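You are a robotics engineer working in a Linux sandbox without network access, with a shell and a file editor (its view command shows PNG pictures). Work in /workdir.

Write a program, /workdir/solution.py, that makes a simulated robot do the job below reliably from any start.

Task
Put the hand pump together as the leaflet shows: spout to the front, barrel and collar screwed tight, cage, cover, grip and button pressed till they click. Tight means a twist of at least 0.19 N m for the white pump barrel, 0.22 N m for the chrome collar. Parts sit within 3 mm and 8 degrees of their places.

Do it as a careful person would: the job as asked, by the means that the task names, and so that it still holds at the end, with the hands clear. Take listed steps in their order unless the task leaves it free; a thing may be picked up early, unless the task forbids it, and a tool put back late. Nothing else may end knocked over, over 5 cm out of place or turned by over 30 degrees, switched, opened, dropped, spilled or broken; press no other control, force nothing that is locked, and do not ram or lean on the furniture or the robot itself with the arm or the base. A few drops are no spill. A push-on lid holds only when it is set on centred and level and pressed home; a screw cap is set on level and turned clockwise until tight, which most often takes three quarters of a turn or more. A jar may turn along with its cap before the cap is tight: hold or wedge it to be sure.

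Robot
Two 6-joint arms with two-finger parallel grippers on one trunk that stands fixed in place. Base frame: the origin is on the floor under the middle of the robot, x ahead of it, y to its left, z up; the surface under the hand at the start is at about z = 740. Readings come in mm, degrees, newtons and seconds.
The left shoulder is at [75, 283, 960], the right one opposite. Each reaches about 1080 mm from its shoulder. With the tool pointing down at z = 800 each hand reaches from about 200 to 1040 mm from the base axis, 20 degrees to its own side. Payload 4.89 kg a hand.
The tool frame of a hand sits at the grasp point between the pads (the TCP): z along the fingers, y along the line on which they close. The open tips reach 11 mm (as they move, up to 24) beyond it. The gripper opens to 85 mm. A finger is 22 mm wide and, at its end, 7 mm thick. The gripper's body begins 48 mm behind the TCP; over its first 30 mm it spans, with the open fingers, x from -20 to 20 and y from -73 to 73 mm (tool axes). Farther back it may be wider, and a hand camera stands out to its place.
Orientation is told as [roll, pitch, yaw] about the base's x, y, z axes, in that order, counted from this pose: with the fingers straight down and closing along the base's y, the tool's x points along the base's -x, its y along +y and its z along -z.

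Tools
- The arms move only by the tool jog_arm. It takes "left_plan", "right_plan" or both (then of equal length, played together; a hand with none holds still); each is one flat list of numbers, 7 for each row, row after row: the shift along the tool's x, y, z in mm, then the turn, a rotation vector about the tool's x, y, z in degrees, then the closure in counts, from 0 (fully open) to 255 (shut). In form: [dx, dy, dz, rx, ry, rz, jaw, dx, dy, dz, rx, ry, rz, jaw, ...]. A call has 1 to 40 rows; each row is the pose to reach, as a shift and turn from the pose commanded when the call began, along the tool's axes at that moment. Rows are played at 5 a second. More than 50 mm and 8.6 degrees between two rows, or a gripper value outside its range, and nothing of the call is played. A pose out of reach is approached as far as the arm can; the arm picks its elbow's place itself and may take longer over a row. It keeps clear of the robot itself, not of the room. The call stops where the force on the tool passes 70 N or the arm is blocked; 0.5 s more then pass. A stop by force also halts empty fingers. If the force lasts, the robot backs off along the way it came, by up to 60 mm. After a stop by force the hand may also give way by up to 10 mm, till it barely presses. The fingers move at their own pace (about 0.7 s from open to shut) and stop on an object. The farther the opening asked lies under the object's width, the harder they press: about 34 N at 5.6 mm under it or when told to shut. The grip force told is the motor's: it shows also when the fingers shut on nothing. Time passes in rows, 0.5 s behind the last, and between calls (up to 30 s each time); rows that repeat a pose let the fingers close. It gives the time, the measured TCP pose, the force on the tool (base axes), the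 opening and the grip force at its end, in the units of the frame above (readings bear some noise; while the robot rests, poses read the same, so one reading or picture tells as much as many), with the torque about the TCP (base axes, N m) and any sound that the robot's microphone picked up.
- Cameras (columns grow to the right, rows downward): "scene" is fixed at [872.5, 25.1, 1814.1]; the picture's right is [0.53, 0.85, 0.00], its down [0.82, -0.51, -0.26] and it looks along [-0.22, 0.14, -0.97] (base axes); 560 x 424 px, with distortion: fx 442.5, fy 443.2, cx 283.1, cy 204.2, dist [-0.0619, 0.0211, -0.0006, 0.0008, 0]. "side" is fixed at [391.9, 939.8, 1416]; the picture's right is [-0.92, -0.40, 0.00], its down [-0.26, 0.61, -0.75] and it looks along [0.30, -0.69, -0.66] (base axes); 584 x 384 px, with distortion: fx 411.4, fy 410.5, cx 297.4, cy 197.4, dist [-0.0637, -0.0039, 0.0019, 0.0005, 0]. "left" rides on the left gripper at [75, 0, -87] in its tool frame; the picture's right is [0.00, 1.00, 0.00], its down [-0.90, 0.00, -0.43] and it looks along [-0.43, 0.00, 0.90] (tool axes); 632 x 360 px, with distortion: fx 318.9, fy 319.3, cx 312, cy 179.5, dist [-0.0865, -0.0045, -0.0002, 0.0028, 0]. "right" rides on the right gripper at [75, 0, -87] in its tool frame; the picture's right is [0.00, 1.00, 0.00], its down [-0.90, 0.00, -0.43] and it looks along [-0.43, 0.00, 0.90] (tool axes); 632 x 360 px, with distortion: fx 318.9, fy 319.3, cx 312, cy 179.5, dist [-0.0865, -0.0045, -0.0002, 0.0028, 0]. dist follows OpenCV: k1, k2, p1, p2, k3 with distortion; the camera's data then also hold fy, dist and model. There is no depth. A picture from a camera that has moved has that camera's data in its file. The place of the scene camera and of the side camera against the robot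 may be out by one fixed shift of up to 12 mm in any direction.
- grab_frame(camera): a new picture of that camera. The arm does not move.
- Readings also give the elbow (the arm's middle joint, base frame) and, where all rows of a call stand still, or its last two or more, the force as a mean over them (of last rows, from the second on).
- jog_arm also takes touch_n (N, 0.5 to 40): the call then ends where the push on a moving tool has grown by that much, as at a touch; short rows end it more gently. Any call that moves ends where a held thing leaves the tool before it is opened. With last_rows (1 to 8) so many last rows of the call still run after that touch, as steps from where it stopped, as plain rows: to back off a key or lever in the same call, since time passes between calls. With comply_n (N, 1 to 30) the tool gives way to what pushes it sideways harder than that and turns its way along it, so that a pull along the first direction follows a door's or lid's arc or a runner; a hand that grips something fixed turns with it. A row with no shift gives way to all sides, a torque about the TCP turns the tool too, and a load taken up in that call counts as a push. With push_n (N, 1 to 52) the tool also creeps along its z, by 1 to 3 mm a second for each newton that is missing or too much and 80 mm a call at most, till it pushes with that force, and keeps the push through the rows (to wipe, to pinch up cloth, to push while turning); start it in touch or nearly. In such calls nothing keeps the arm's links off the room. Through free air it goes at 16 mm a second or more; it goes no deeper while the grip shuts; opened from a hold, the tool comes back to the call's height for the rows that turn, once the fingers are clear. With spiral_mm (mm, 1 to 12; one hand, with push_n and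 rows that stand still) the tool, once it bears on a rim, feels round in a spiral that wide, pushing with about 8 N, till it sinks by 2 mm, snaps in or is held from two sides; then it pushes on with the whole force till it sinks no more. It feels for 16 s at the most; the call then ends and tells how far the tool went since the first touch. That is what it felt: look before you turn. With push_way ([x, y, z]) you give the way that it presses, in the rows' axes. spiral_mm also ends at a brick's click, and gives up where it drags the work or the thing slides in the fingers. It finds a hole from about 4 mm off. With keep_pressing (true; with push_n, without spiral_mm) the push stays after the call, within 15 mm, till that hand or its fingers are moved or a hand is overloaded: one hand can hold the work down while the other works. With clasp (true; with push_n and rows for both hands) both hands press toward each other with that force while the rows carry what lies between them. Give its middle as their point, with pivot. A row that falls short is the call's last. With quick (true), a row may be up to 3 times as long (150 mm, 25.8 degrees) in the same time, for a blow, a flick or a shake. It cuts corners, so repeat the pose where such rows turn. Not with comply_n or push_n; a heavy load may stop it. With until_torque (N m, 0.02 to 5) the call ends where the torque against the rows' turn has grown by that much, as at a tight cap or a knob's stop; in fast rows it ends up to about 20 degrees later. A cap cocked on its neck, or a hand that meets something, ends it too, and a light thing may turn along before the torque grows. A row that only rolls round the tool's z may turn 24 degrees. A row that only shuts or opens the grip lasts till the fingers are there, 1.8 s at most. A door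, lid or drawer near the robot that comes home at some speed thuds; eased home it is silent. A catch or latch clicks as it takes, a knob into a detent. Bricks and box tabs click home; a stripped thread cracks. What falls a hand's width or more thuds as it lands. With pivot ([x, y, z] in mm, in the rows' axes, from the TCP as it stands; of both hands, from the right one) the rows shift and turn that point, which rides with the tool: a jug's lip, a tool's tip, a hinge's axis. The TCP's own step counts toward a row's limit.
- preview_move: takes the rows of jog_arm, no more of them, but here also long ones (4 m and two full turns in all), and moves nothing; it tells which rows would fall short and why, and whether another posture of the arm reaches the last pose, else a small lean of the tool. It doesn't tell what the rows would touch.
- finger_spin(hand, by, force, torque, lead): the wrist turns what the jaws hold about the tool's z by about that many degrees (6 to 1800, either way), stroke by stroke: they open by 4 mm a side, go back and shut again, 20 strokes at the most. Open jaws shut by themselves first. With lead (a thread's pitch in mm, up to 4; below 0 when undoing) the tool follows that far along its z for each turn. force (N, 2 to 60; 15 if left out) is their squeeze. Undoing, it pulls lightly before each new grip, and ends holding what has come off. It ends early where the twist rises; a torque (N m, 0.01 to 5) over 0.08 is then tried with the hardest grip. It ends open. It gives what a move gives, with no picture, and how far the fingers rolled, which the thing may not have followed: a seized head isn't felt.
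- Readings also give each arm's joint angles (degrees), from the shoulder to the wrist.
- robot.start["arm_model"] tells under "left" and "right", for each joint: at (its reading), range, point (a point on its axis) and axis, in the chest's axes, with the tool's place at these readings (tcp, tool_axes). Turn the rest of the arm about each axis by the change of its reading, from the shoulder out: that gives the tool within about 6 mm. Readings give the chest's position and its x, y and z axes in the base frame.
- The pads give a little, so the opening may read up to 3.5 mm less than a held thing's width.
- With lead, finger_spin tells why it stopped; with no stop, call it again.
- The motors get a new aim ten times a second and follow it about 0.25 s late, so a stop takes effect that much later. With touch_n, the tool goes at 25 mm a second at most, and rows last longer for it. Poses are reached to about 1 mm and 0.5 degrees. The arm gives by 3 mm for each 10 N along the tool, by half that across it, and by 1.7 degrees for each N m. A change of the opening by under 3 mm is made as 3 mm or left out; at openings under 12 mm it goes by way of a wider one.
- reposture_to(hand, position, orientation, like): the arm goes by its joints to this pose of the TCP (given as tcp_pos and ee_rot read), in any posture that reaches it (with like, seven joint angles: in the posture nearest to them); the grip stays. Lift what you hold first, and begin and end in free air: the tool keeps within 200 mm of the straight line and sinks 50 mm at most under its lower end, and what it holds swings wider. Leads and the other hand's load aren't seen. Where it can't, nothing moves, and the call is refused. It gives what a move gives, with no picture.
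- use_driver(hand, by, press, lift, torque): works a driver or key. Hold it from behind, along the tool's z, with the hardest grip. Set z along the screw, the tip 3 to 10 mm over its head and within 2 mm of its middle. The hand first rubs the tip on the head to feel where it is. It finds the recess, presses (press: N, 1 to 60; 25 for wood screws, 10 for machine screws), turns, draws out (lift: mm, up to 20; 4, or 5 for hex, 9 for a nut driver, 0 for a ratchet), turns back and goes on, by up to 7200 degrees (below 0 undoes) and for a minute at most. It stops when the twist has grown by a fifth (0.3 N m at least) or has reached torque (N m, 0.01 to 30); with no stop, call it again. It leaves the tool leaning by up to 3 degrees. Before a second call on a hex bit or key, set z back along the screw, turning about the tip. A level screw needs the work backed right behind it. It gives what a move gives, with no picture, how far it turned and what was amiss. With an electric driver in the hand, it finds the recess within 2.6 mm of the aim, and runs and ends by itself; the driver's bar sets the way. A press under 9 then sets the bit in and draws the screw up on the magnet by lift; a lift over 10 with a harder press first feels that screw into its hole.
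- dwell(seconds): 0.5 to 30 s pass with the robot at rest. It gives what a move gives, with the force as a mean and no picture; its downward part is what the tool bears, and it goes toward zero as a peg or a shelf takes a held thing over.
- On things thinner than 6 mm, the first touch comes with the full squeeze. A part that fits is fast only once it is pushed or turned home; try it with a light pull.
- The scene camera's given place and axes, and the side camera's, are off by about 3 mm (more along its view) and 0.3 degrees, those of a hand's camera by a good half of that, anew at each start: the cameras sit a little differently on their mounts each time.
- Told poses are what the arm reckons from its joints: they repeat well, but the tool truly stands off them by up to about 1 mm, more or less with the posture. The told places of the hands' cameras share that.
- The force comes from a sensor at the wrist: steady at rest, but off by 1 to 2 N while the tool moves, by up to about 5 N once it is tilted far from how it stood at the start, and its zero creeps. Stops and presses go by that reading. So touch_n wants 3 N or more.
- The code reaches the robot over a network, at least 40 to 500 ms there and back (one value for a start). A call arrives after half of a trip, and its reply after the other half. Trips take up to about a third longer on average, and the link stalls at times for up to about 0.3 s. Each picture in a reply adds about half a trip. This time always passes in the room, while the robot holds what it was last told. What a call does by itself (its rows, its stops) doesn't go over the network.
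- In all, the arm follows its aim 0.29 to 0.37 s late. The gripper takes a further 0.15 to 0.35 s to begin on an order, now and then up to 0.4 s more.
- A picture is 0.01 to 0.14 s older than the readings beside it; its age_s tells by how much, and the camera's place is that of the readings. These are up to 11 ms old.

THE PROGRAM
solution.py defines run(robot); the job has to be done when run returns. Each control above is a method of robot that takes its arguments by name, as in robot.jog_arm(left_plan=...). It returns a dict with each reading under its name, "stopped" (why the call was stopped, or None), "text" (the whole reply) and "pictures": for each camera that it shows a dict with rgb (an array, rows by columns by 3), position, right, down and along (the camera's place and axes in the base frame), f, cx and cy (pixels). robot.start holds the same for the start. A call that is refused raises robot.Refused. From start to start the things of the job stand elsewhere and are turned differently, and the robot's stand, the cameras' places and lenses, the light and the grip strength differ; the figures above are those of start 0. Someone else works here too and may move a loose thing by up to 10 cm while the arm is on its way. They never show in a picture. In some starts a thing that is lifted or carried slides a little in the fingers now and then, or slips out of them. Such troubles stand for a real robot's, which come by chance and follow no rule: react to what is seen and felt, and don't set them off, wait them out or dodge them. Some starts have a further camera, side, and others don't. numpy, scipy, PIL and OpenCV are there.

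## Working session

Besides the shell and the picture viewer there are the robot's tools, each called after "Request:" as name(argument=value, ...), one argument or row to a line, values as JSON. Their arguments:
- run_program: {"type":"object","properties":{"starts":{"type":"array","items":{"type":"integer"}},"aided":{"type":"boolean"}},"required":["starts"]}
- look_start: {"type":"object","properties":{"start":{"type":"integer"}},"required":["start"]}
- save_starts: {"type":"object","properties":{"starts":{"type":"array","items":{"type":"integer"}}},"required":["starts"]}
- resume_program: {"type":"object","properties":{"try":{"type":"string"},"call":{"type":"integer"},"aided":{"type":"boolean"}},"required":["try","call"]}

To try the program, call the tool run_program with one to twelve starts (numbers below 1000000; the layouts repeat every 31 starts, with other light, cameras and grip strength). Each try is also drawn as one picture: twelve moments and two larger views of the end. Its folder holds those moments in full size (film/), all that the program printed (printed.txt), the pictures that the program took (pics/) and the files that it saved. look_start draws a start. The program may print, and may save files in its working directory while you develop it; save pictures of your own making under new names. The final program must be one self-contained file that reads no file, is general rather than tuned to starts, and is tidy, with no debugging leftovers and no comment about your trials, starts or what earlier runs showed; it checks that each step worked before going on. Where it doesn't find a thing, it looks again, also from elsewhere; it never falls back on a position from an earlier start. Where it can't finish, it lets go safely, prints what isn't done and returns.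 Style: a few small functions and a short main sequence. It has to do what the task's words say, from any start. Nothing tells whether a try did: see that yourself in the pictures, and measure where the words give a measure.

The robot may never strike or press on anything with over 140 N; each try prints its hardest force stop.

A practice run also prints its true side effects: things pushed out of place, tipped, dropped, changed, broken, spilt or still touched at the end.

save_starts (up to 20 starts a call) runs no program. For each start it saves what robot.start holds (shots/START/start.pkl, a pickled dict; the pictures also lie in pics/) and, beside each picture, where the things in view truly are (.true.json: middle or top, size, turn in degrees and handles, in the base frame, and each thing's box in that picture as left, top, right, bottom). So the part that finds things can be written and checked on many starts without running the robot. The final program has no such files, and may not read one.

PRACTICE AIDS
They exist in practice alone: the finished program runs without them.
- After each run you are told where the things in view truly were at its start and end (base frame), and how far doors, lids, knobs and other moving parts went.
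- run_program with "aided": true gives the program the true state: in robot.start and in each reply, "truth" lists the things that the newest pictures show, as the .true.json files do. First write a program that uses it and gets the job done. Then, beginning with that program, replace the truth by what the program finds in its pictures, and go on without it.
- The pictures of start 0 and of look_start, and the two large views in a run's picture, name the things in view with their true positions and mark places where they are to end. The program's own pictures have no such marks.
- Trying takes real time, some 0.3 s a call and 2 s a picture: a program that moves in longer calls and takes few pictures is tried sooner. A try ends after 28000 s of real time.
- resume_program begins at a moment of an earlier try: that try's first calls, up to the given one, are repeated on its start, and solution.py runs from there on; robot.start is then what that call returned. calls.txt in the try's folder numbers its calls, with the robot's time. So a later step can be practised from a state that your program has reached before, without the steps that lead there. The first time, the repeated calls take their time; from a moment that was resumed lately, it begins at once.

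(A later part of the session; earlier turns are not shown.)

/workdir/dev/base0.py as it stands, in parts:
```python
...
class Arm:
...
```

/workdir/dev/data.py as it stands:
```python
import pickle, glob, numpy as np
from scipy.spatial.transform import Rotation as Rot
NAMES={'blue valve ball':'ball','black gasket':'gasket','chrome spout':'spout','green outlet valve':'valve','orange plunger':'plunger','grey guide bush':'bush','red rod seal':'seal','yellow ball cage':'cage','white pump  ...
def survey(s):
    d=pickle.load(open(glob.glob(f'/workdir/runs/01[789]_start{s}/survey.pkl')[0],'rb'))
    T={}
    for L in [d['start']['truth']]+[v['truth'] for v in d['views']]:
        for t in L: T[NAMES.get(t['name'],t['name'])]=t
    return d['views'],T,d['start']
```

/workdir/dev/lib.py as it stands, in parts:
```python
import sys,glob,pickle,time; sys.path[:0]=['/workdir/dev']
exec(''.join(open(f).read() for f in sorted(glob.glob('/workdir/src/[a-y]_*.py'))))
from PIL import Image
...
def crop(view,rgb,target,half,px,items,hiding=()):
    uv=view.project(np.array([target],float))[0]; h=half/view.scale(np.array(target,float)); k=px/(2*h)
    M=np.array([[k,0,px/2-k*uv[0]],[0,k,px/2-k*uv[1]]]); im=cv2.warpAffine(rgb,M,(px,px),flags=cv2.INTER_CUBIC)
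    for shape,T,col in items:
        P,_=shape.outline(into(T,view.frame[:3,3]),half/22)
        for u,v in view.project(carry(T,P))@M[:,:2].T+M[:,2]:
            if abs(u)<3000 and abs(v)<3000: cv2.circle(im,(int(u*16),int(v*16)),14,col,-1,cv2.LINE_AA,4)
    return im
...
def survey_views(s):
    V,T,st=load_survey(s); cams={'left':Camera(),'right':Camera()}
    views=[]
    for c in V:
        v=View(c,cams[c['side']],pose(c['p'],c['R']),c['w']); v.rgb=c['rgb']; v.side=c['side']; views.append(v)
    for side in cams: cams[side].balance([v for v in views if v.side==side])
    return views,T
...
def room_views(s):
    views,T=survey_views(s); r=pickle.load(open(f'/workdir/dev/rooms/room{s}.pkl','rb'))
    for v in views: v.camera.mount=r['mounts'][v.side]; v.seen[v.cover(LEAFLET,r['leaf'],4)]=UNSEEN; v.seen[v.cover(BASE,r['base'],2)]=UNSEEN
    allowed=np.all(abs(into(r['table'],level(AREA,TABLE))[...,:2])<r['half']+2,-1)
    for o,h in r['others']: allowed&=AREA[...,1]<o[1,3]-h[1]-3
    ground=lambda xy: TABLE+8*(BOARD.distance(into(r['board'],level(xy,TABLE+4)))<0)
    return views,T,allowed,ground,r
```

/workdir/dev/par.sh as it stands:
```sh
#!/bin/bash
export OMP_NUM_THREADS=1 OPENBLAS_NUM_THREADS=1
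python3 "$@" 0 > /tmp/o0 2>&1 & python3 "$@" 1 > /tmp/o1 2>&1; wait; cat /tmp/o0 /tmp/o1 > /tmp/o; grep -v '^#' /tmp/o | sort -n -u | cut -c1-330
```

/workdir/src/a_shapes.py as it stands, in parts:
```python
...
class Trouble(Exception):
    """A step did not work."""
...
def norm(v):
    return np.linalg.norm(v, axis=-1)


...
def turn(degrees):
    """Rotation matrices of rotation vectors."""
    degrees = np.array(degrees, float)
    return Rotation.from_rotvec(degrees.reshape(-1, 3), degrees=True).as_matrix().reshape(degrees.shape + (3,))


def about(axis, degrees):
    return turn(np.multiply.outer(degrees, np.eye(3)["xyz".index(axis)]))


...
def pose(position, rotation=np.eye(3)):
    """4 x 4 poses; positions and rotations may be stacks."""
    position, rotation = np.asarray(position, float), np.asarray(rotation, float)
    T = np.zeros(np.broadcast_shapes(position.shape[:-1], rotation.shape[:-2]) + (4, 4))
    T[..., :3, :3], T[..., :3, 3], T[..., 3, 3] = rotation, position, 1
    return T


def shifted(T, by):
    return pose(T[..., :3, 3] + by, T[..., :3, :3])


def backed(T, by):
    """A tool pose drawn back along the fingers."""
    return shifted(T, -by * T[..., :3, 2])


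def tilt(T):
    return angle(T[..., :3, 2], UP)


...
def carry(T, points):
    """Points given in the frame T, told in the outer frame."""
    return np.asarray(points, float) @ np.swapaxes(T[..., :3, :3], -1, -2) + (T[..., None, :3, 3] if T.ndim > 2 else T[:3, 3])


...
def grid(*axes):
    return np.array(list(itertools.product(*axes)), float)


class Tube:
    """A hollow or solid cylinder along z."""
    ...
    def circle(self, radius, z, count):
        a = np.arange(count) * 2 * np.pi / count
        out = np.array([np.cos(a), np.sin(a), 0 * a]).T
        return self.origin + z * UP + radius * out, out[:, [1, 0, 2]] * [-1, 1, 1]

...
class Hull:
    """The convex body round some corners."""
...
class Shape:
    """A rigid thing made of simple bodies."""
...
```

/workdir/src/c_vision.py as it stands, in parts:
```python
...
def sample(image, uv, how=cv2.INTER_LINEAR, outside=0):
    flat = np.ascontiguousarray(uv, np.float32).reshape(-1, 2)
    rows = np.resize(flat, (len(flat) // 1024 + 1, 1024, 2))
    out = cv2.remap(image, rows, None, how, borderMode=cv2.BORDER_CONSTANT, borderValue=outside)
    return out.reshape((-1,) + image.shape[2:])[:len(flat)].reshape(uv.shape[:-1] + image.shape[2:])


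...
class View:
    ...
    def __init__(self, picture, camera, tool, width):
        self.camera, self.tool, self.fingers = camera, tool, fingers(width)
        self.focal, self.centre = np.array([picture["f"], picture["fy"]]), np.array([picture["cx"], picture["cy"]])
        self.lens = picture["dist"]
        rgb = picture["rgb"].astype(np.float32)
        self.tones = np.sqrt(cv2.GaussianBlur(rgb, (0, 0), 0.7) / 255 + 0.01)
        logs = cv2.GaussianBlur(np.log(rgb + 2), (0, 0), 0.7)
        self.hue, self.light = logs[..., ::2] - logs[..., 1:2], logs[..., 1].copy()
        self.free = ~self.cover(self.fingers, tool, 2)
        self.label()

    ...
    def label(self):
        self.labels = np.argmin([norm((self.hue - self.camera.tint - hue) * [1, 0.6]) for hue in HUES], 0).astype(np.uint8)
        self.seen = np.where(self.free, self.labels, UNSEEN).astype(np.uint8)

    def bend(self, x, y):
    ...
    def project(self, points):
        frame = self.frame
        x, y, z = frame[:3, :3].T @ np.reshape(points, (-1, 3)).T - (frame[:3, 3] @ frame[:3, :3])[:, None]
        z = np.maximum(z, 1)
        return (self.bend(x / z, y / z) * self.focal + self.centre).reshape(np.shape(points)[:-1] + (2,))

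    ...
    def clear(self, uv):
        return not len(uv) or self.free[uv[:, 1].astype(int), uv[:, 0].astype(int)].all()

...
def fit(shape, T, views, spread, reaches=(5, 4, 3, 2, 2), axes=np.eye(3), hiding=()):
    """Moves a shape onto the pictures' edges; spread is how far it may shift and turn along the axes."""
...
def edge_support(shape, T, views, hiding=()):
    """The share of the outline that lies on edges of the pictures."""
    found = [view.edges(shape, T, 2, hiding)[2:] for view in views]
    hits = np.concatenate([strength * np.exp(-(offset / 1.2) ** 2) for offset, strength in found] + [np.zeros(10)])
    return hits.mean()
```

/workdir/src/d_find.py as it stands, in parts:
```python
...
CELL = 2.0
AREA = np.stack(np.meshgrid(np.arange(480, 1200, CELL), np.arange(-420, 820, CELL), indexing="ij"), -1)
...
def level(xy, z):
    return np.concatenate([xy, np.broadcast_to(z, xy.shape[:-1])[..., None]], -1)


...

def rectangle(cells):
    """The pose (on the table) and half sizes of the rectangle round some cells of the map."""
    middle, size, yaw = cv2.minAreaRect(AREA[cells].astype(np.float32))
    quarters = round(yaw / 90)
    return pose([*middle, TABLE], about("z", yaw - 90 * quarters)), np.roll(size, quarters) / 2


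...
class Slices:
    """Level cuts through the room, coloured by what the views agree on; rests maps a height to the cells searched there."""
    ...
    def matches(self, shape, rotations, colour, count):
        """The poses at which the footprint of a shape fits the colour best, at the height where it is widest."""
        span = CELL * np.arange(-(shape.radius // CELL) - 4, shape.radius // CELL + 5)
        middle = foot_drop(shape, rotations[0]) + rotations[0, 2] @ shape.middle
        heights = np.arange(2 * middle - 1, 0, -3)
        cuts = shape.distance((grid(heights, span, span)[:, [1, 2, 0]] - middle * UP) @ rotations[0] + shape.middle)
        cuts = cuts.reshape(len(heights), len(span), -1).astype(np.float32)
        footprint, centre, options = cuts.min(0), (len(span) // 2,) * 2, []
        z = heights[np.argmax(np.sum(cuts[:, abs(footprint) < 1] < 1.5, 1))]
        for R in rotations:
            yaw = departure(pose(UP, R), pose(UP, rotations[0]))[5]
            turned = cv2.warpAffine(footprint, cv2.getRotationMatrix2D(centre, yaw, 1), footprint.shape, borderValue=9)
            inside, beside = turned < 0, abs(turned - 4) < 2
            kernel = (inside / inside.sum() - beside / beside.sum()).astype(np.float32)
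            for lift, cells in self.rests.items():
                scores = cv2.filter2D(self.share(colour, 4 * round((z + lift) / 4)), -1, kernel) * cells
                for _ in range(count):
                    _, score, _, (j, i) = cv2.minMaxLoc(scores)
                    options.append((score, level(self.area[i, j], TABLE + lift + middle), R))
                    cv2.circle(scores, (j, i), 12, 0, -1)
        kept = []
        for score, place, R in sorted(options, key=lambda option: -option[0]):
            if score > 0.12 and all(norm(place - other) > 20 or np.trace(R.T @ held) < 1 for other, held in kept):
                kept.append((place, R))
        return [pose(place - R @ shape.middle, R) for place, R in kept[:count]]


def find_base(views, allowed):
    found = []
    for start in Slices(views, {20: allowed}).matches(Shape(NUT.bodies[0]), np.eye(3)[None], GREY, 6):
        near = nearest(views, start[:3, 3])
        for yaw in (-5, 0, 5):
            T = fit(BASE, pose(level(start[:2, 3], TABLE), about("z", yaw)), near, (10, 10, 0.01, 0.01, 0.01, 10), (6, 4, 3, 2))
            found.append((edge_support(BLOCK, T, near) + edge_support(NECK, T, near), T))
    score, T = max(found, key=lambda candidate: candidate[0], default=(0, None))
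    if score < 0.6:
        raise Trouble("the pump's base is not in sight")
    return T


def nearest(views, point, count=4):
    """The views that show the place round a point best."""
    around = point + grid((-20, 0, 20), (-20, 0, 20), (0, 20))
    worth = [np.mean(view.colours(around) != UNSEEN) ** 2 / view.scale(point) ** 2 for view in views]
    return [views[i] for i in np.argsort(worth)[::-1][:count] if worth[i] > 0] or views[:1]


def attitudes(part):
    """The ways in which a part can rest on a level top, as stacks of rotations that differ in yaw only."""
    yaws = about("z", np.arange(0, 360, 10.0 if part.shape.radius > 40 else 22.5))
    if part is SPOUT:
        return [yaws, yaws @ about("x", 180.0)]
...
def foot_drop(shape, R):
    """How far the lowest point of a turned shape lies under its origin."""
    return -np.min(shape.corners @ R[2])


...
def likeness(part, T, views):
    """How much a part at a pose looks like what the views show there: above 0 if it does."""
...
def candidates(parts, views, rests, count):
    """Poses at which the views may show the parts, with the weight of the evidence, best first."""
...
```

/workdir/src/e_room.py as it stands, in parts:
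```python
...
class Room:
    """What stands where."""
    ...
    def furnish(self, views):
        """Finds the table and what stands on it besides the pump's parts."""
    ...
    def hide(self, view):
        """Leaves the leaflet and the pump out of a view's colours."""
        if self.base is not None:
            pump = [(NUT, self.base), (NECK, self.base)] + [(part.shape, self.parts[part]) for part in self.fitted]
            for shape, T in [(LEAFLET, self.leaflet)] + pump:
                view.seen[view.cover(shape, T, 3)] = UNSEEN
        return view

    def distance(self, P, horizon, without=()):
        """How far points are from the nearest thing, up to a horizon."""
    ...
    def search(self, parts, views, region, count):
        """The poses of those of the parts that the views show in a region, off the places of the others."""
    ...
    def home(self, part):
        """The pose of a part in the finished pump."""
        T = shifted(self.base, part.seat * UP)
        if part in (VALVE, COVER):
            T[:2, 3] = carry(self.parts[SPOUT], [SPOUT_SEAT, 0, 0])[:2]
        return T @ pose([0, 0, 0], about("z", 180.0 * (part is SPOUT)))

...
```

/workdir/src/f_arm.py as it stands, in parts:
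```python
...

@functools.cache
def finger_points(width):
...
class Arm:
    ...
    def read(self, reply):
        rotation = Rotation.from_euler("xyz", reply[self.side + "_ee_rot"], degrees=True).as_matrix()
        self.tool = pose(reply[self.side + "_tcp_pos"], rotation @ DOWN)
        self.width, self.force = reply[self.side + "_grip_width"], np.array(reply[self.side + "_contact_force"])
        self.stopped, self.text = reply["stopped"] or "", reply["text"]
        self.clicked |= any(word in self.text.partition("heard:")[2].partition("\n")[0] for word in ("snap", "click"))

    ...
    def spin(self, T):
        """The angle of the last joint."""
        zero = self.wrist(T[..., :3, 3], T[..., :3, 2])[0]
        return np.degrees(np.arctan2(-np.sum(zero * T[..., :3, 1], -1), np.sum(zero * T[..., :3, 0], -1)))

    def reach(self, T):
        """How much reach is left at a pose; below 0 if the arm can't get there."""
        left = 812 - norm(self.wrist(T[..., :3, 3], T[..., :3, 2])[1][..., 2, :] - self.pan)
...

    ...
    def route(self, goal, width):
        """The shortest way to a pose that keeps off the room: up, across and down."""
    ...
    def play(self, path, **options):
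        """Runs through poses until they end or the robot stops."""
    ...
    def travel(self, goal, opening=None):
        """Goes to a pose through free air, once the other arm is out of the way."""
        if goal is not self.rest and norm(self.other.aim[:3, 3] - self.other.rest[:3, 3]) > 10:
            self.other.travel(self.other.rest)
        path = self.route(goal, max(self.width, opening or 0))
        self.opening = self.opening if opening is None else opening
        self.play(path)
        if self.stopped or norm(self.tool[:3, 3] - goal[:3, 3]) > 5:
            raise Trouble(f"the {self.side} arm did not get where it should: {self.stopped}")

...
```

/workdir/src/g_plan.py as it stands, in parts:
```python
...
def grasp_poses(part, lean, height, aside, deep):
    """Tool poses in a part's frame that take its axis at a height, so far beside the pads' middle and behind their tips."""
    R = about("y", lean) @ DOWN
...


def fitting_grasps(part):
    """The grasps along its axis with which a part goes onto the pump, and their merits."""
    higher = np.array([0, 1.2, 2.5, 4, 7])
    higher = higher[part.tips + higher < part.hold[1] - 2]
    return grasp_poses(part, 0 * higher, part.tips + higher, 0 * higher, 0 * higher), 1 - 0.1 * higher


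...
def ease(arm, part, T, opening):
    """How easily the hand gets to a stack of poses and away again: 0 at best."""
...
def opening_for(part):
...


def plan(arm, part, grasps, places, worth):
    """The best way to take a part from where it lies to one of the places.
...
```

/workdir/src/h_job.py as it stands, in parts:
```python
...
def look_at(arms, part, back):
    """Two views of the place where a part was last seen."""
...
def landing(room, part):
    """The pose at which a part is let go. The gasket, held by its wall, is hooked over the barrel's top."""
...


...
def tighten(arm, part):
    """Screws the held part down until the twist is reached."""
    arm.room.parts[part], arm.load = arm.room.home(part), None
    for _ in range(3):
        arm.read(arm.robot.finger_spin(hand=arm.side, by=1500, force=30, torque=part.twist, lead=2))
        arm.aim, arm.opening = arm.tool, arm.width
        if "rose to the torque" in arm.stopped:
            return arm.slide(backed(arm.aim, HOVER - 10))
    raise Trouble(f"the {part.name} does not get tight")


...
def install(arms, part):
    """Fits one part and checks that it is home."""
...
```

```bash
cd /workdir; cat > dev/mkrooms.py <<'E'
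import sys; sys.path[:0]=['/workdir/dev']
from lib import *
for s in (range(int(sys.argv[1]),31,2) if len(sys.argv)==2 else map(int,sys.argv[2:])):
    t0=time.time(); views,T=survey_views(s); room=Room(); room.furnish(views); views=[room.hide(v) for v in views]
    for count in (3,6):
        todo=[p for p in PARTS if p not in room.parts]
        if todo: room.parts.update(room.search(todo,views,room.table,count))
    out=[]
    for p in PARTS:
        t=T[p.name]
        if p not in room.parts: out.append(p.name+' MISSING'); continue
        U=room.parts[p]; e=carry(U,p.shape.middle)-t['centre']; tl=tilt(U)
        if norm(e)>5 or (abs(tl-t['tilt'])>30 and p is not BALL): out.append(f"{p.name} e{norm(e):.0f} t{tl:.0f}/{t['tilt']}")
    print(s,round(time.time()-t0),*out,sep=' | ',flush=True)
    pickle.dump(dict(base=room.base,leaflet=room.leaflet,table=room.table,tops=room.tops,fixtures=[([b.corners if isinstance(b,Hull) else (b.inner,b.outer,b.low,b.high) for b in sh.bodies],U) for sh,U in room.fixtures],parts={p.name:U for p,U in room.parts.items()},truth=T),open(f'/workdir/dev/rooms/full{s}.pkl','wb'))
E
time dev/par.sh dev/mkrooms.py; python3 - <<'E'
import pickle
print(pickle.load(open('/workdir/dev/rooms/full4.pkl','rb'))['truth']['button'])
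E
```

```text
0 | 16 | cover e3 t8/89
1 | 16
2 | 16
3 | 17
4 | 17 | button e8 t8/25
5 | 18 | spout MISSING
6 | 17
7 | 16
8 | 17
10 | 17
12 | 18
14 | 17 | cover e6 t6/21
16 | 16 | spout e5 t3/0 | valve e7 t5/0
18 | 16
20 | 16 | bush e2 t178/27 | cover e1 t178/90
22 | 17 | valve e3 t170/0
24 | 17 | ball e5 t0/0 | button e6 t10/26
26 | 17 | valve e3 t175/0
28 | 17
30 | 17
{'name': 'grey grip button', 'centre': [805.0, 42.0, 761.0], 'size': [32.0, 32.0, 14.0], 'yaw': 22.0, 'tilt': 25, 'foot_top_z': [745.0, 776.0]}
real	4m28.010s
user	5m29.914s
sys	0m4.403s
```

```bash
cd /workdir; tail -12 /tmp/o1
```

```text
1 | 16
3 | 17
5 | 18 | spout MISSING
7 | 16
Traceback (most recent call last):
  File "/workdir/dev/mkrooms.py", line 4, in <module>
    t0=time.time(); views,T=survey_views(s); room=Room(); room.furnish(views); views=[room.hide(v) for v in views]
                                                          ~~~~~~~~~~~~^^^^^^^
  File "<string>", line 725, in furnish
  File "<string>", line 608, in find_base
lib.Trouble: the pump's base is not in sight
```

```bash
cd /workdir; cat > /tmp/t.py <<'E'
import sys; sys.path[:0]=['/workdir/dev']
from lib import *
PAL=np.array([(0,140,140),(150,110,60),(200,200,200),(0,0,255),(0,255,0),(255,255,0),(255,128,0),(255,0,0),(0,0,0)],np.uint8)
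rows=[]
views,T,allowed,ground,r=room_views(9); views,T=survey_views(9); c=r['base'][:3,3]+[0,0,30]; print(c)
for st in Slices(views,{20:allowed}).matches(Shape(NUT.bodies[0]),np.eye(3)[None],GREY,6): print(st[:3,3])
rows.append(np.hstack([crop(v,im,c,80,160,[]) for v in nearest(views,c)[:3] for im in (v.rgb,PAL[v.seen])]))
views,T,allowed,ground,r=room_views(5); c=np.array(T['spout']['centre']); print(T['spout'])
F=candidates([SPOUT],views,{0:allowed,8:allowed,16:allowed},3)
for f in F: likeness(SPOUT,f[2],nearest(views,c)); print(round(f[0],2),carry(f[2],SPOUT.shape.middle),round(tilt(f[2])),np.round(LOG,2))
rows.append(np.hstack([crop(v,im,c,80,160,[(SPOUT.shape,F[0][2],(255,0,0))]*(im is v.rgb)) for v in nearest(views,c)[:3] for im in (v.rgb,PAL[v.seen])]))
Image.fromarray(np.vstack(rows)).save('/tmp/a.png')
E
python3 /tmp/t.py
```

```text
[795.57 179.47 770.04]
[832.  24. 740.]
[686. 496. 740.]
[784. 162. 740.]
[730. 496. 740.]
[754. 364. 740.]
[844. 284. 740.]
{'name': 'chrome spout', 'centre': [653.0, 566.0, 758.0], 'size': [56.0, 125.0, 36.0], 'yaw': 99.0, 'tilt': 0, 'foot_top_z': [740.0, 776.0]}
2.46 [652.42 565.46 757.68] 1 [0.51 0.75 0.02 0.17]
-1.49 [737.87 352.08 757.44] 2 [0.14 0.74 0.37 0.21]
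-1.5 [738.48 348.44 758.95] 178 [0.19 0.63 0.34 0.23]
-1.58 [725.62 396.64 759.51] 2 [0.14 0.7  0.34 0.22]
-1.66 [714.46 404.34 773.75] 180 [0.12 0.66 0.3  0.29]
-1.68 [725.7  393.82 758.36] 179 [0.14 0.68 0.34 0.3 ]
```

View /tmp/a.png

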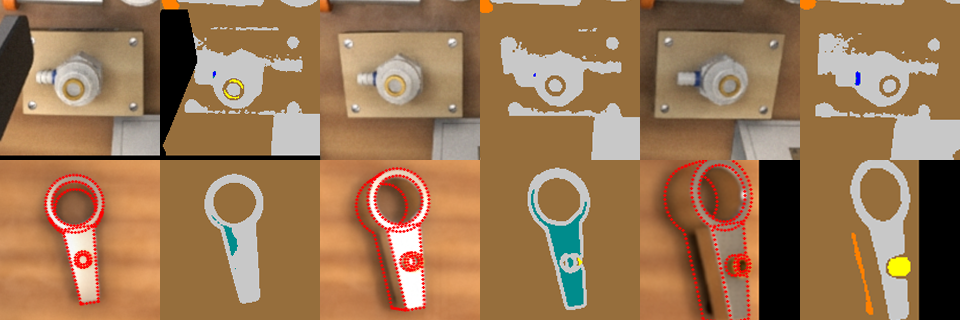

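```bash
cd /workdir/src; python3 - <<'E'
s=open('c_vision.py').read()
s=s.replace('''        self.free = ~self.cover''','''        self.glare = logs.min(-1) > np.log(225)
        self.free = ~self.cover''')
s=s.replace('''        self.labels = np.argmin([norm((self.hue - self.camera.tint - hue) * [1, 0.6]) for hue in HUES], 0).astype(np.uint8)
        self.seen = np.where(self.free, self.labels, UNSEEN).astype(np.uint8)
''','''        red, blue = np.moveaxis(self.hue - self.camera.tint.astype(np.float32), -1, 0)
        labels = np.argmin([(red - r) ** 2 + 0.36 * (blue - b) ** 2 for r, b in HUES.tolist()], 0)
        self.seen = np.select([~self.free, self.glare], [UNSEEN, GREY], labels).astype(np.uint8)

    def contrast(self):
        """How much of an edge runs through each pixel, from 0 to 1."""
        rise = sum(np.sum(np.gradient(self.tones, axis=axis) ** 2, -1) for axis in (0, 1))
        return cv2.GaussianBlur(rise / (rise + 0.02 ** 2) * self.free, (0, 0), 1)
''')
open('c_vision.py','w').write(s)
s=open('d_find.py').read()
i=s.index('def find_base(');j=s.index('def nearest(')
s=s[:i]+'''def find_base(views, allowed):
    """The pose of the pump's base: where the views have edges on its block's outline and on the rims of its neck."""
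    contrasts, cells = [view.contrast() for view in views], grid(*[CELL * np.arange(-40, 41)] * 2)
    scores = 0
    for z, shape in ((20, BLOCK), (50, NECK), (60, NECK), (64, NECK)):
        uvs = [view.project(level(AREA, TABLE + z)) for view in views]
        seen = sum(sample(view.seen, uv, cv2.INTER_NEAREST, UNSEEN) != UNSEEN for view, uv in zip(views, uvs))
        edges = sum(sample(contrast, uv) for contrast, uv in zip(contrasts, uvs)) / (seen + 0.3)
        away = abs(shape.distance(level(cells, z - 3))).reshape(81, 81)
        on, off = away < 1.2, abs(away - 5) < 1.2
        scores = scores + cv2.filter2D(edges.astype(np.float32), -1, (on / on.sum() - 0.7 * off / off.sum())) * allowed
    found = []
    for place in peaks(scores, AREA, 5):
        near = nearest(views, level(place[1], TABLE))
        for yaw in (-5, 0, 5):
            T = fit(BASE, pose(level(place[1], TABLE), about("z", yaw)), near, (10, 10, 0.01, 0.01, 0.01, 10), (6, 4, 3, 2))
            found.append((edge_support(BLOCK, T, near) + edge_support(NECK, T, near), T))
    score, T = max(found, key=lambda candidate: candidate[0])
    if score < 0.6:
        raise Trouble("the pump's base is not in sight")
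    return T


'''+s[j:]
s=s.replace('''                for _ in range(count):
                    _, score, _, (j, i) = cv2.minMaxLoc(scores)
                    options.append((score, level(self.area[i, j], TABLE + lift + middle), R))
                    cv2.circle(scores, (j, i), 12, 0, -1)
''','''                options += [(score, level(xy, TABLE + lift + middle), R) for score, xy in peaks(scores, self.area, count)]
''')
s=s.replace('''def rectangle(''','''def peaks(scores, area, count):
    """The highest scores of a map that lie well apart, and their places."""
    for _ in range(count):
        _, score, _, (j, i) = cv2.minMaxLoc(scores)
        cv2.circle(scores, (j, i), 12, -1e4, -1)
        yield score, area[i, j]


def rectangle(''')
s=s.replace('''    for place in peaks(scores, AREA, 5):
        near = nearest(views, level(place[1], TABLE))''','''    for _, xy in peaks(scores, AREA, 5):
        near = nearest(views, level(xy, TABLE))''').replace("pose(level(place[1], TABLE), about","pose(level(xy, TABLE), about")
open('d_find.py','w').write(s)
s=open('e_room.py').read()
s=s.replace('''        found = []
        while len(found) < 6 and worth.max() > -500:
            cell = np.unravel_index(worth.argmax(), worth.shape)
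            found.append(level(AREA[cell], TABLE + self.tops[cell]))
            worth[norm(AREA - AREA[cell]) < 35] = -1e3
        return np.reshape(found, (-1, 3))''','''        found = peaks(worth, level(AREA, TABLE + self.tops), 8)
        return np.reshape([spot for score, spot in found if score > -500], (-1, 3))''')
open('e_room.py','w').write(s)
E
cat > /tmp/t.py <<'E'
import sys; sys.path[:0]=['/workdir/dev']
from lib import *
o=[]
for s in range(int(sys.argv[1]),31,2):
    _,T,allowed,ground,r=room_views(s); views,T=survey_views(s); t0=time.time()
    try: o.append((s,float(norm(find_base(views,allowed)[:2,3]-r['base'][:2,3]).round(1))))
    except Trouble: o.append((s,'X'))
print(o[0][0],o,time.time()-t0)
E
../dev/par.sh /tmp/t.py; python3 ../dev/mkrooms.py 0 5
```

```text
0 [(0, 1.2), (2, 0.7), (4, 2.0), (6, 3.0), (8, 1.7), (10, 0.9), (12, 1.2), (14, 2.5), (16, 3.8), (18, 0.9), (20, 1.1), (22, 3.2), (24, 1.7), (26, 2.0), (28, 2.2), (30, 3.1)] 1.5448739528656006
1 [(1, 3.7), (3, 4.7), (5, 2.5), (7, 0.7), (9, 2.4), (11, 3.6), (13, 1.8), (15, 1.4), (17, 1.0), (19, 0.8), (21, 1.7), (23, 2.9), (25, 1.7), (27, 1.4), (29, 1.1)] 1.5039055347442627
5 | 17
```

```bash
cd /workdir; cat > dev/mock.py <<'E'
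import sys,glob,pickle,time,traceback; sys.path[:0]=['/workdir/dev']
exec(''.join(open(f).read() for f in sorted(glob.glob('/workdir/src/[a-y]_*.py'))))
np.set_printoptions(precision=1,suppress=True,linewidth=170)
class Mock:
    class Refused(Exception): pass
    def __init__(s,start):
        s.start=start; s.t=0; s.T={}; s.w={'left':85.3,'right':85.3}; s.hold={'left':0,'right':0}
        for k in s.w: s.T[k]=pose(start[k+'_tcp_pos'],Rotation.from_euler('xyz',start[k+'_ee_rot'],degrees=True).as_matrix()@DOWN)
    def reply(s,stopped=None):
        r=dict(stopped=stopped,text='',t=s.t)
        for k in s.w:
            r[k+'_tcp_pos']=s.T[k][:3,3]; r[k+'_ee_rot']=Rotation.from_matrix(s.T[k][:3,:3]@DOWN).as_euler('xyz',degrees=True); r[k+'_grip_width']=max(s.w[k],s.hold[k]); r[k+'_contact_force']=[0,0,0]
        return r
    def jog_arm(s,left_plan=None,right_plan=None,**kw):
        k='left' if left_plan else 'right'; rows=np.reshape(left_plan or right_plan,(-1,7)); d=np.diff(np.vstack([np.zeros(7),rows]),axis=0)
        assert len(rows)<=40 and norm(d[:,:3]).max()<=50 and norm(d[:,3:6]).max()<=8.6,(rows,)
        P=s.T[k]@pose(rows[:,:3],turn(rows[:,3:6])); a=s.arms[k]
        if a.reach(P).min()<-3 or abs(a.spin(P)).max()>174: print('   UNREACH',k,a.reach(P).min(),abs(a.spin(P)).max())
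        s.T[k]=P[-1]; s.w[k]=85.3-.335*rows[-1,6]; s.t+=.2*len(rows)+.8
        if s.w[k]>s.hold[k]: s.hold[k]=0
        return s.reply()
    def finger_spin(s,hand,**kw):
        s.t+=80; s.w[hand]=s.hold[hand]+8; s.hold[hand]=0; return s.reply('rose to the torque')
def load(s):
    d=pickle.load(open(f'/workdir/dev/rooms/full{s}.pkl','rb')); room=Room()
    room.base,room.leaflet,room.table,room.tops=d['base'],d['leaflet'],d['table'],d['tops']
    room.fixtures=[(Shape(*[Tube(*b) if isinstance(b,tuple) else Hull(b) for b in bs]),U) for bs,U in d['fixtures']]
    for p in PARTS:
        t=d['truth'][p.name]; U=d['parts'][p.name]; tl=t['tilt']*(p is not BALL)
        az=np.degrees(np.arctan2(U[1,2],U[0,2]))
        R=about('z',np.degrees(np.arctan2(U[1,0],U[0,0]))) if tl<3 else about('z',az)@about('y',float(tl))
        room.parts[p]=rested(room,p,pose(np.array(t['centre'])-R@p.shape.middle,R))
    return room
def rested(room,p,T):
    low=T[2,3]-foot_drop(p.shape,T[:3,:3]); gap=(low-TABLE+4)%8-4
    if abs(gap)<1.6 or low<TABLE: T=shifted(T,-gap*UP)
    return T
def locate(arms,part):
    room=arms[0].room; look_at(arms,part,70); return []
Arm.look=lambda s:None
def vantage(arm,point,part,views=(),back=70,_v=vantage):
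    class V: pass
    vs=[]
    if views: v=V(); v.frame=arm.tool@CAMERA; vs=[v]
    return _v(arm,point,part,vs,back)
check_hold=lambda arm:None
_pick=pick; LOGS=[]
def pick(arm,part,grasp,there,views):
    T=arm.room.parts[part]; arm.travel(backed(T@grasp,HOVER),opening_for(part)); arm.robot.hold[arm.side]=0
    g=arm.grip
    def grip(o): arm.robot.hold[arm.side]=part.width-4*(part is SEAL); g(o)
    arm.grip=grip
    try: _pick(arm,part,grasp,there,[])
    finally: del arm.grip
    LOGS.append(f"{arm.side[0]}{180-tilt(T@grasp):.0f}/{180-tilt(grasp):.0f}")
_sd=set_down
def set_down(arm,place):
    part=arm.load[0]; _sd(arm,place); arm.room.parts[part]=place
def push_home(arm,part,_p=push_home):
    arm.clicked=True; _p(arm,part); return 0
for s in (range(int(sys.argv[1]),31,2) if len(sys.argv)==2 else map(int,sys.argv[2:])):
    t0=time.time(); room=load(s); robot=Mock(pickle.load(open(f'/workdir/shots/{s}/start.pkl','rb')))
    left,right=arms=[Arm(robot,k,room) for k in ('left','right')]; left.other,right.other=right,left; robot.arms=dict(left=left,right=right); out=[]
    for p in PARTS:
        LOGS.clear(); T0=room.parts[p]
        try: install(arms,p)
        except Trouble as e:
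            LOGS.append(f'!!{e} {T0[:3,3]} t{tilt(T0):.0f}'); room.parts[p]=room.home(p); room.fitted.append(p)
            for a in arms: a.load=None; a.aim=a.tool=robot.T[a.side]=a.rest.copy(); robot.hold[a.side]=0
        if len(LOGS)>1 or '!!' in LOGS[0]: out.append(p.name+':'+','.join(x for x in LOGS if x!='l0/0'))
    print(s,f'{robot.t:.0f}s cpu{time.time()-t0:.0f}',*out,flush=True)
E
time dev/par.sh dev/mkrooms.py;  OMP_NUM_THREADS=1 python3 dev/mock.py 0 0
```

```text
0 | 16 | cover e3 t8/89
1 | 16
2 | 16
3 | 16
4 | 16 | button e8 t7/25
5 | 17
6 | 16
7 | 16 | valve e3 t178/0
8 | 15
9 | 15 | plunger e6 t95/95
10 | 15
11 | 15
12 | 15 | valve e2 t175/0
13 | 15 | cover e1 t173/89
14 | 15 | cover e6 t6/21
15 | 15
16 | 14 | spout e5 t3/0 | valve e7 t5/0
17 | 14
18 | 13
19 | 13
20 | 12 | bush e2 t179/27 | cover e2 t7/90
21 | 13 | plunger e7 t1/0
22 | 13 | valve e3 t170/0
23 | 12 | valve e2 t175/0 | button e6 t3/28
24 | 13 | ball e5 t0/0 | button e6 t10/26
25 | 12
26 | 13 | valve e3 t176/0
27 | 13 | bush e6 t5/22 | valve e2 t176/0
28 | 12
29 | 12 | button e6 t10/28
30 | 13
0 697s cpu17 ball: barrel:l46/52 gasket:!!there is no free way for the left arm [678.  128.6 746.3] t13 valve:l8/8 cover:r44/45
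real	3m46.879s
user	6m56.371s
sys	0m19.353s
```

```bash
cd /workdir
sed -n '1,/^for s in/p' dev/mock.py | head -n -1 > dev/mocklib.py; cat >> dev/mocklib.py <<'E'
def setup(s):
    room=load(s); robot=Mock(pickle.load(open(f'/workdir/shots/{s}/start.pkl','rb')))
    left,right=arms=[Arm(robot,k,room) for k in ('left','right')]; left.other,right.other=right,left; robot.arms=dict(left=left,right=right)
    return room,robot,arms
E
python3 - <<'E'
s=open('/workdir/dev/mock.py').read(); s="exec(open('/workdir/dev/mocklib.py').read())\n"+s[s.index('for s in (range'):]
s=s.replace("room=load(s); robot=Mock(pickle.load(open(f'/workdir/shots/{s}/start.pkl','rb')))","room,robot,arms=setup(s)").replace("    left,right=arms=[Arm(robot,k,room) for k in ('left','right')]; left.other,right.other=right,left; robot.arms=dict(left=left,right=right); out=[]","    out=[]")
s=s.replace("LOGS.append(f'!!{e}","LOGS.append(f'!!{e} in {[f.name for f in traceback.extract_tb(e.__traceback__)][2:-2]}")
open('/workdir/dev/mock.py','w').write(s)
E
cat > /tmp/t.py <<'E'
exec(open('/workdir/dev/mocklib.py').read())
room,robot,arms=setup(0); L=arms[0]
G,m=fitting_grasps(BALL); T=room.parts[BALL]; print(T)
rolls=pose([0,0,0],about('z',np.arange(0,360,15.)))
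print(ease(L,BALL,T@rolls@G[0],27), ease(L,BALL,landing(room,BALL)[None]@G[0],27))
print(plan(L,BALL,(G,m),landing(room,BALL)[None],0)[0])
E
python3 /tmp/t.py; python3 dev/mock.py 0 0
```

```text
[[  1.   0.   0. 738.]
 [ -0.   1.   0. 129.]
 [  0.   0.   1. 740.]
 [  0.   0.   0.   1.]]
[-inf -inf -inf -inf -inf -inf -inf -inf -inf -inf -inf -inf -inf -inf -inf -inf -inf -inf -inf -inf -inf -inf -inf -inf] [-0.]
-inf
0 697s cpu17 ball: barrel:l46/52 gasket:!!there is no free way for the left arm in ['fetch', 'pick'] [678.  128.6 746.3] t13 valve:l8/8 cover:r44/45
```

```bash
cd /workdir/src; python3 - <<'E'
s=open('f_arm.py').read()
s=s.replace('''        path = self.route(goal, max(self.width, opening or 0))
        self.opening = self.opening if opening is None else opening
        self.play(path)
''','''        path = self.route(goal, self.width if opening is None else opening)
        self.opening = self.opening if opening is None else opening
        self.play(path)
''')
open('f_arm.py','w').write(s)
s=open('g_plan.py').read()
i=s.index('    higher = np.array(');j=s.index('@functools.cache')
s=s[:i]+'''    higher, aside = grid((0, 1.2, 2.5, 4, 7), (0,) if part is GASKET else (0, -3.5, 3.5, -7, 7)).T
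    higher, aside = (values[part.tips + higher < part.hold[1] - 2] for values in (higher, aside))
    return grasp_poses(part, 0 * aside, part.tips + higher, aside, 0 * aside), 1 - 0.1 * higher - 0.05 * abs(aside)


'''+s[j:]
open('g_plan.py','w').write(s)
E
time ../dev/par.sh ../dev/mock.py
```

```text
0 710s cpu15 barrel:l46/52 gasket:l13/0 cover:r44/45
1 818s cpu22 ball:r45/45 plunger:r15/15 seal:r21/0 collar:l8/8 cover:l8/8 button:l15/15
2 791s cpu21 gasket:r14/22 plunger:l8/8 seal:l15/15 valve:l30/30 cover:l8/8 button:l15/15
3 743s cpu18 plunger:l30/30 collar:l8/8 valve:l22/22 cover:l22/22 button:l15/15
4 715s cpu16 ball:l30/30 barrel:l46/52 bush:l15/15 valve:l22/22,!!there is no free way for the left arm in ['fetch', 'set_down', 'set_down'] [714. 216. 740.] t0 button:l25/0
5 744s cpu19 barrel:l46/52 bush:l15/15 seal:r0/0 valve:l22/22
6 865s cpu28 barrel:l1/98,l46/52 gasket:l13/0 plunger:r30/30 bush:l22/22 seal:r0/0 valve:l8/8 cover:l8/8 button:l15/15
7 690s cpu14 ball:l38/38 plunger:l38/38 valve:l15/15
8 632s cpu13 barrel:l46/52 seal:l15/15 valve:!!there is no way to take the valve in [] [920.  67. 758.] t180
9 725s cpu26 gasket:r15/15 plunger:l42/52,!!there is no free way for the left arm in ['fetch', 'set_down', 'set_down'] [714.2 102.7 754.5] t95 seal:l15/15 cover:r1/90,l37/52
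10 721s cpu27 barrel:l46/52 gasket:l15/15 plunger:l15/15 bush:l8/8 seal:!!there is no way to take the seal in [] [689.  55. 740.] t0 button:l8/8
11 815s cpu23 ball:l8/8 barrel:l46/52 gasket:r10/22 plunger:l30/30 bush:l15/15 seal:l22/22 button:l8/8
12 733s cpu18 gasket:r9/0 plunger:r22/22 seal:r12/15
13 771s cpu23 gasket:r15/15 plunger:l8/8 bush:l15/15 valve:r38/38 cover:r44/45
14 789s cpu18 barrel:l46/52 gasket:r0/0 plunger:l38/37 bush:l15/15 seal:l22/22 cover:l21/0
15 715s cpu17 barrel:r46/52 bush:l15/15,!!there is no free way for the left arm in ['fetch', 'set_down', 'set_down'] [724.  92. 740.] t0 seal:r8/8 cover:l8/8 button:l15/15
16 728s cpu14 barrel:l46/52 bush:r22/22 seal:l8/8 cover:l8/8
17 751s cpu16 barrel:l46/52 bush:l15/15 seal:r20/0 valve:l45/45 button:l8/8
18 778s cpu18 ball:l15/15 gasket:l14/0 plunger:l38/38 bush:r22/22 cover:l8/8 button:l15/15
19 722s cpu14 plunger:l15/15 seal:r25/0 valve:r22/22
20 667s cpu15 bush:l13/15 cover:l40/52
21 638s cpu19 barrel:l46/52 plunger:l15/15 bush:!!there is no way to take the bush in [] [683. 228. 740.] t0
22 769s cpu17 ball:r8/8 plunger:l30/30 bush:r0/0 cover:l15/15 button:l15/15
23 673s cpu12 gasket:r22/22 button:l28/0
24 749s cpu17 ball:l38/38 plunger:r22/22 valve:r30/30 button:l15/15
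25 929s cpu33 ball:r0/0 barrel:l1/98,l46/52 gasket:r0/0 plunger:l15/15 bush:r0/0 seal:r0/0 valve:l15/15 cover:l8/8 button:l8/8
26 682s cpu15 barrel:l46/52 gasket:l12/22 button:l15/8
27 733s cpu21 barrel:l46/52 bush:l22/0 collar:l8/8 valve:l30/30,!!there is no free way for the left arm in ['fetch', 'set_down', 'set_down'] [716. 122. 740.] t0 cover:l15/15 button:l22/22
28 659s cpu10 plunger:l22/22 bush:l17/8
29 836s cpu31 barrel:l46/52 gasket:r15/22 plunger:l30/30 seal:r22/0 collar:l8/8 valve:l22/22 button:l28/0
30 741s cpu18 ball:l15/15 plunger:r30/30 bush:r0/0 valve:l15/15
real	5m7.814s
user	9m39.554s
sys	0m1.410s
```

```bash
cd /workdir && ls -la . src dev && wc -l src/*.py && cat dev/build.py
```

```text
.:
total 44
drwxr-xr-x  8 agent agent 4096 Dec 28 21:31 .
drwxr-xr-x 22 root  root  4096 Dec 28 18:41 ..
drwxr-xr-x  3 agent agent 4096 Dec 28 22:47 dev
drwxr-xr-x  2 agent agent 4096 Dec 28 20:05 pics
drwxr-xr-x 47 agent agent 4096 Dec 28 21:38 runs
drwxr-xr-x 33 agent agent 4096 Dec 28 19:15 shots
-rw-r--r--  1 agent agent 2510 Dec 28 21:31 solution.py
drwxr-xr-x  2 agent agent 4096 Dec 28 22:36 src
drwxr-xr-x  3 agent agent 4096 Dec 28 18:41 start0

dev:
total 26740
drwxr-xr-x 3 agent agent     4096 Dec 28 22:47 .
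drwxr-xr-x 8 agent agent     4096 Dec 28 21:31 ..
-rw-r--r-- 1 agent agent     1560 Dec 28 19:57 base0.py
-rw-r--r-- 1 agent agent      319 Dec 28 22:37 build.py
-rw-r--r-- 1 agent agent 27306892 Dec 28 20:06 cal0.pkl
-rw-r--r-- 1 agent agent      766 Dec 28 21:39 data.py
-rw-r--r-- 1 agent agent     1068 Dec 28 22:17 ev_survey.py
-rw-r--r-- 1 agent agent     1131 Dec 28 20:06 fit0.py
-rw-r--r-- 1 agent agent     1833 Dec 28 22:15 lib.py
-rw-r--r-- 1 agent agent     1126 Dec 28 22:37 mkrooms.py
-rw-r--r-- 1 agent agent      766 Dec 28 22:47 mock.py
-rw-r--r-- 1 agent agent     3569 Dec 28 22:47 mocklib.py
-rw-r--r-- 1 agent agent     1703 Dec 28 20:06 over.py
-rwxr-xr-x 1 agent agent      206 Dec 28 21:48 par.sh
-rw-r--r-- 1 agent agent     1973 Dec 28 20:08 quick.py
drwxr-xr-x 2 agent agent     4096 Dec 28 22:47 rooms
-rw-r--r-- 1 agent agent      950 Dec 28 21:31 survey_test.py
-rw-r--r-- 1 agent agent      179 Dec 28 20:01 truth.py
-rw-r--r-- 1 agent agent     1614 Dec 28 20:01 viz.py

src:
total 96
drwxr-xr-x 2 agent agent  4096 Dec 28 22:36 .
drwxr-xr-x 8 agent agent  4096 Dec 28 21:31 ..
-rw-r--r-- 1 agent agent  8063 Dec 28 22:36 a_shapes.py
-rw-r--r-- 1 agent agent  4734 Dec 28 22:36 b_models.py
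-rw-r--r-- 1 agent agent  9428 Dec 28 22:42 c_vision.py
-rw-r--r-- 1 agent agent 12385 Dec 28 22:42 d_find.py
-rw-r--r-- 1 agent agent  4738 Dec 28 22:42 e_room.py
-rw-r--r-- 1 agent agent  8885 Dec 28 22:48 f_arm.py
-rw-r--r-- 1 agent agent  7101 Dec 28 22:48 g_plan.py
-rw-r--r-- 1 agent agent 10514 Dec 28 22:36 h_job.py
-rw-r--r-- 1 agent agent   892 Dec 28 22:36 z_main.py
  211 src/a_shapes.py
   79 src/b_models.py
  188 src/c_vision.py
  246 src/d_find.py
   83 src/e_room.py
  151 src/f_arm.py
  123 src/g_plan.py
  245 src/h_job.py
   29 src/z_main.py
 1355 total
import sys,glob
s=''.join(open(f).read() for f in sorted(glob.glob('/workdir/src/*.py')))
for extra in sys.argv[1:]:
    s+='\n\n'+(open(f'/workdir/dev/{extra}.py').read() if '=' not in extra else extra+'\n')
open('/workdir/solution.py','w').write(s); compile(s,'solution.py','exec'); print(len(s.split('\n')),'lines')
```

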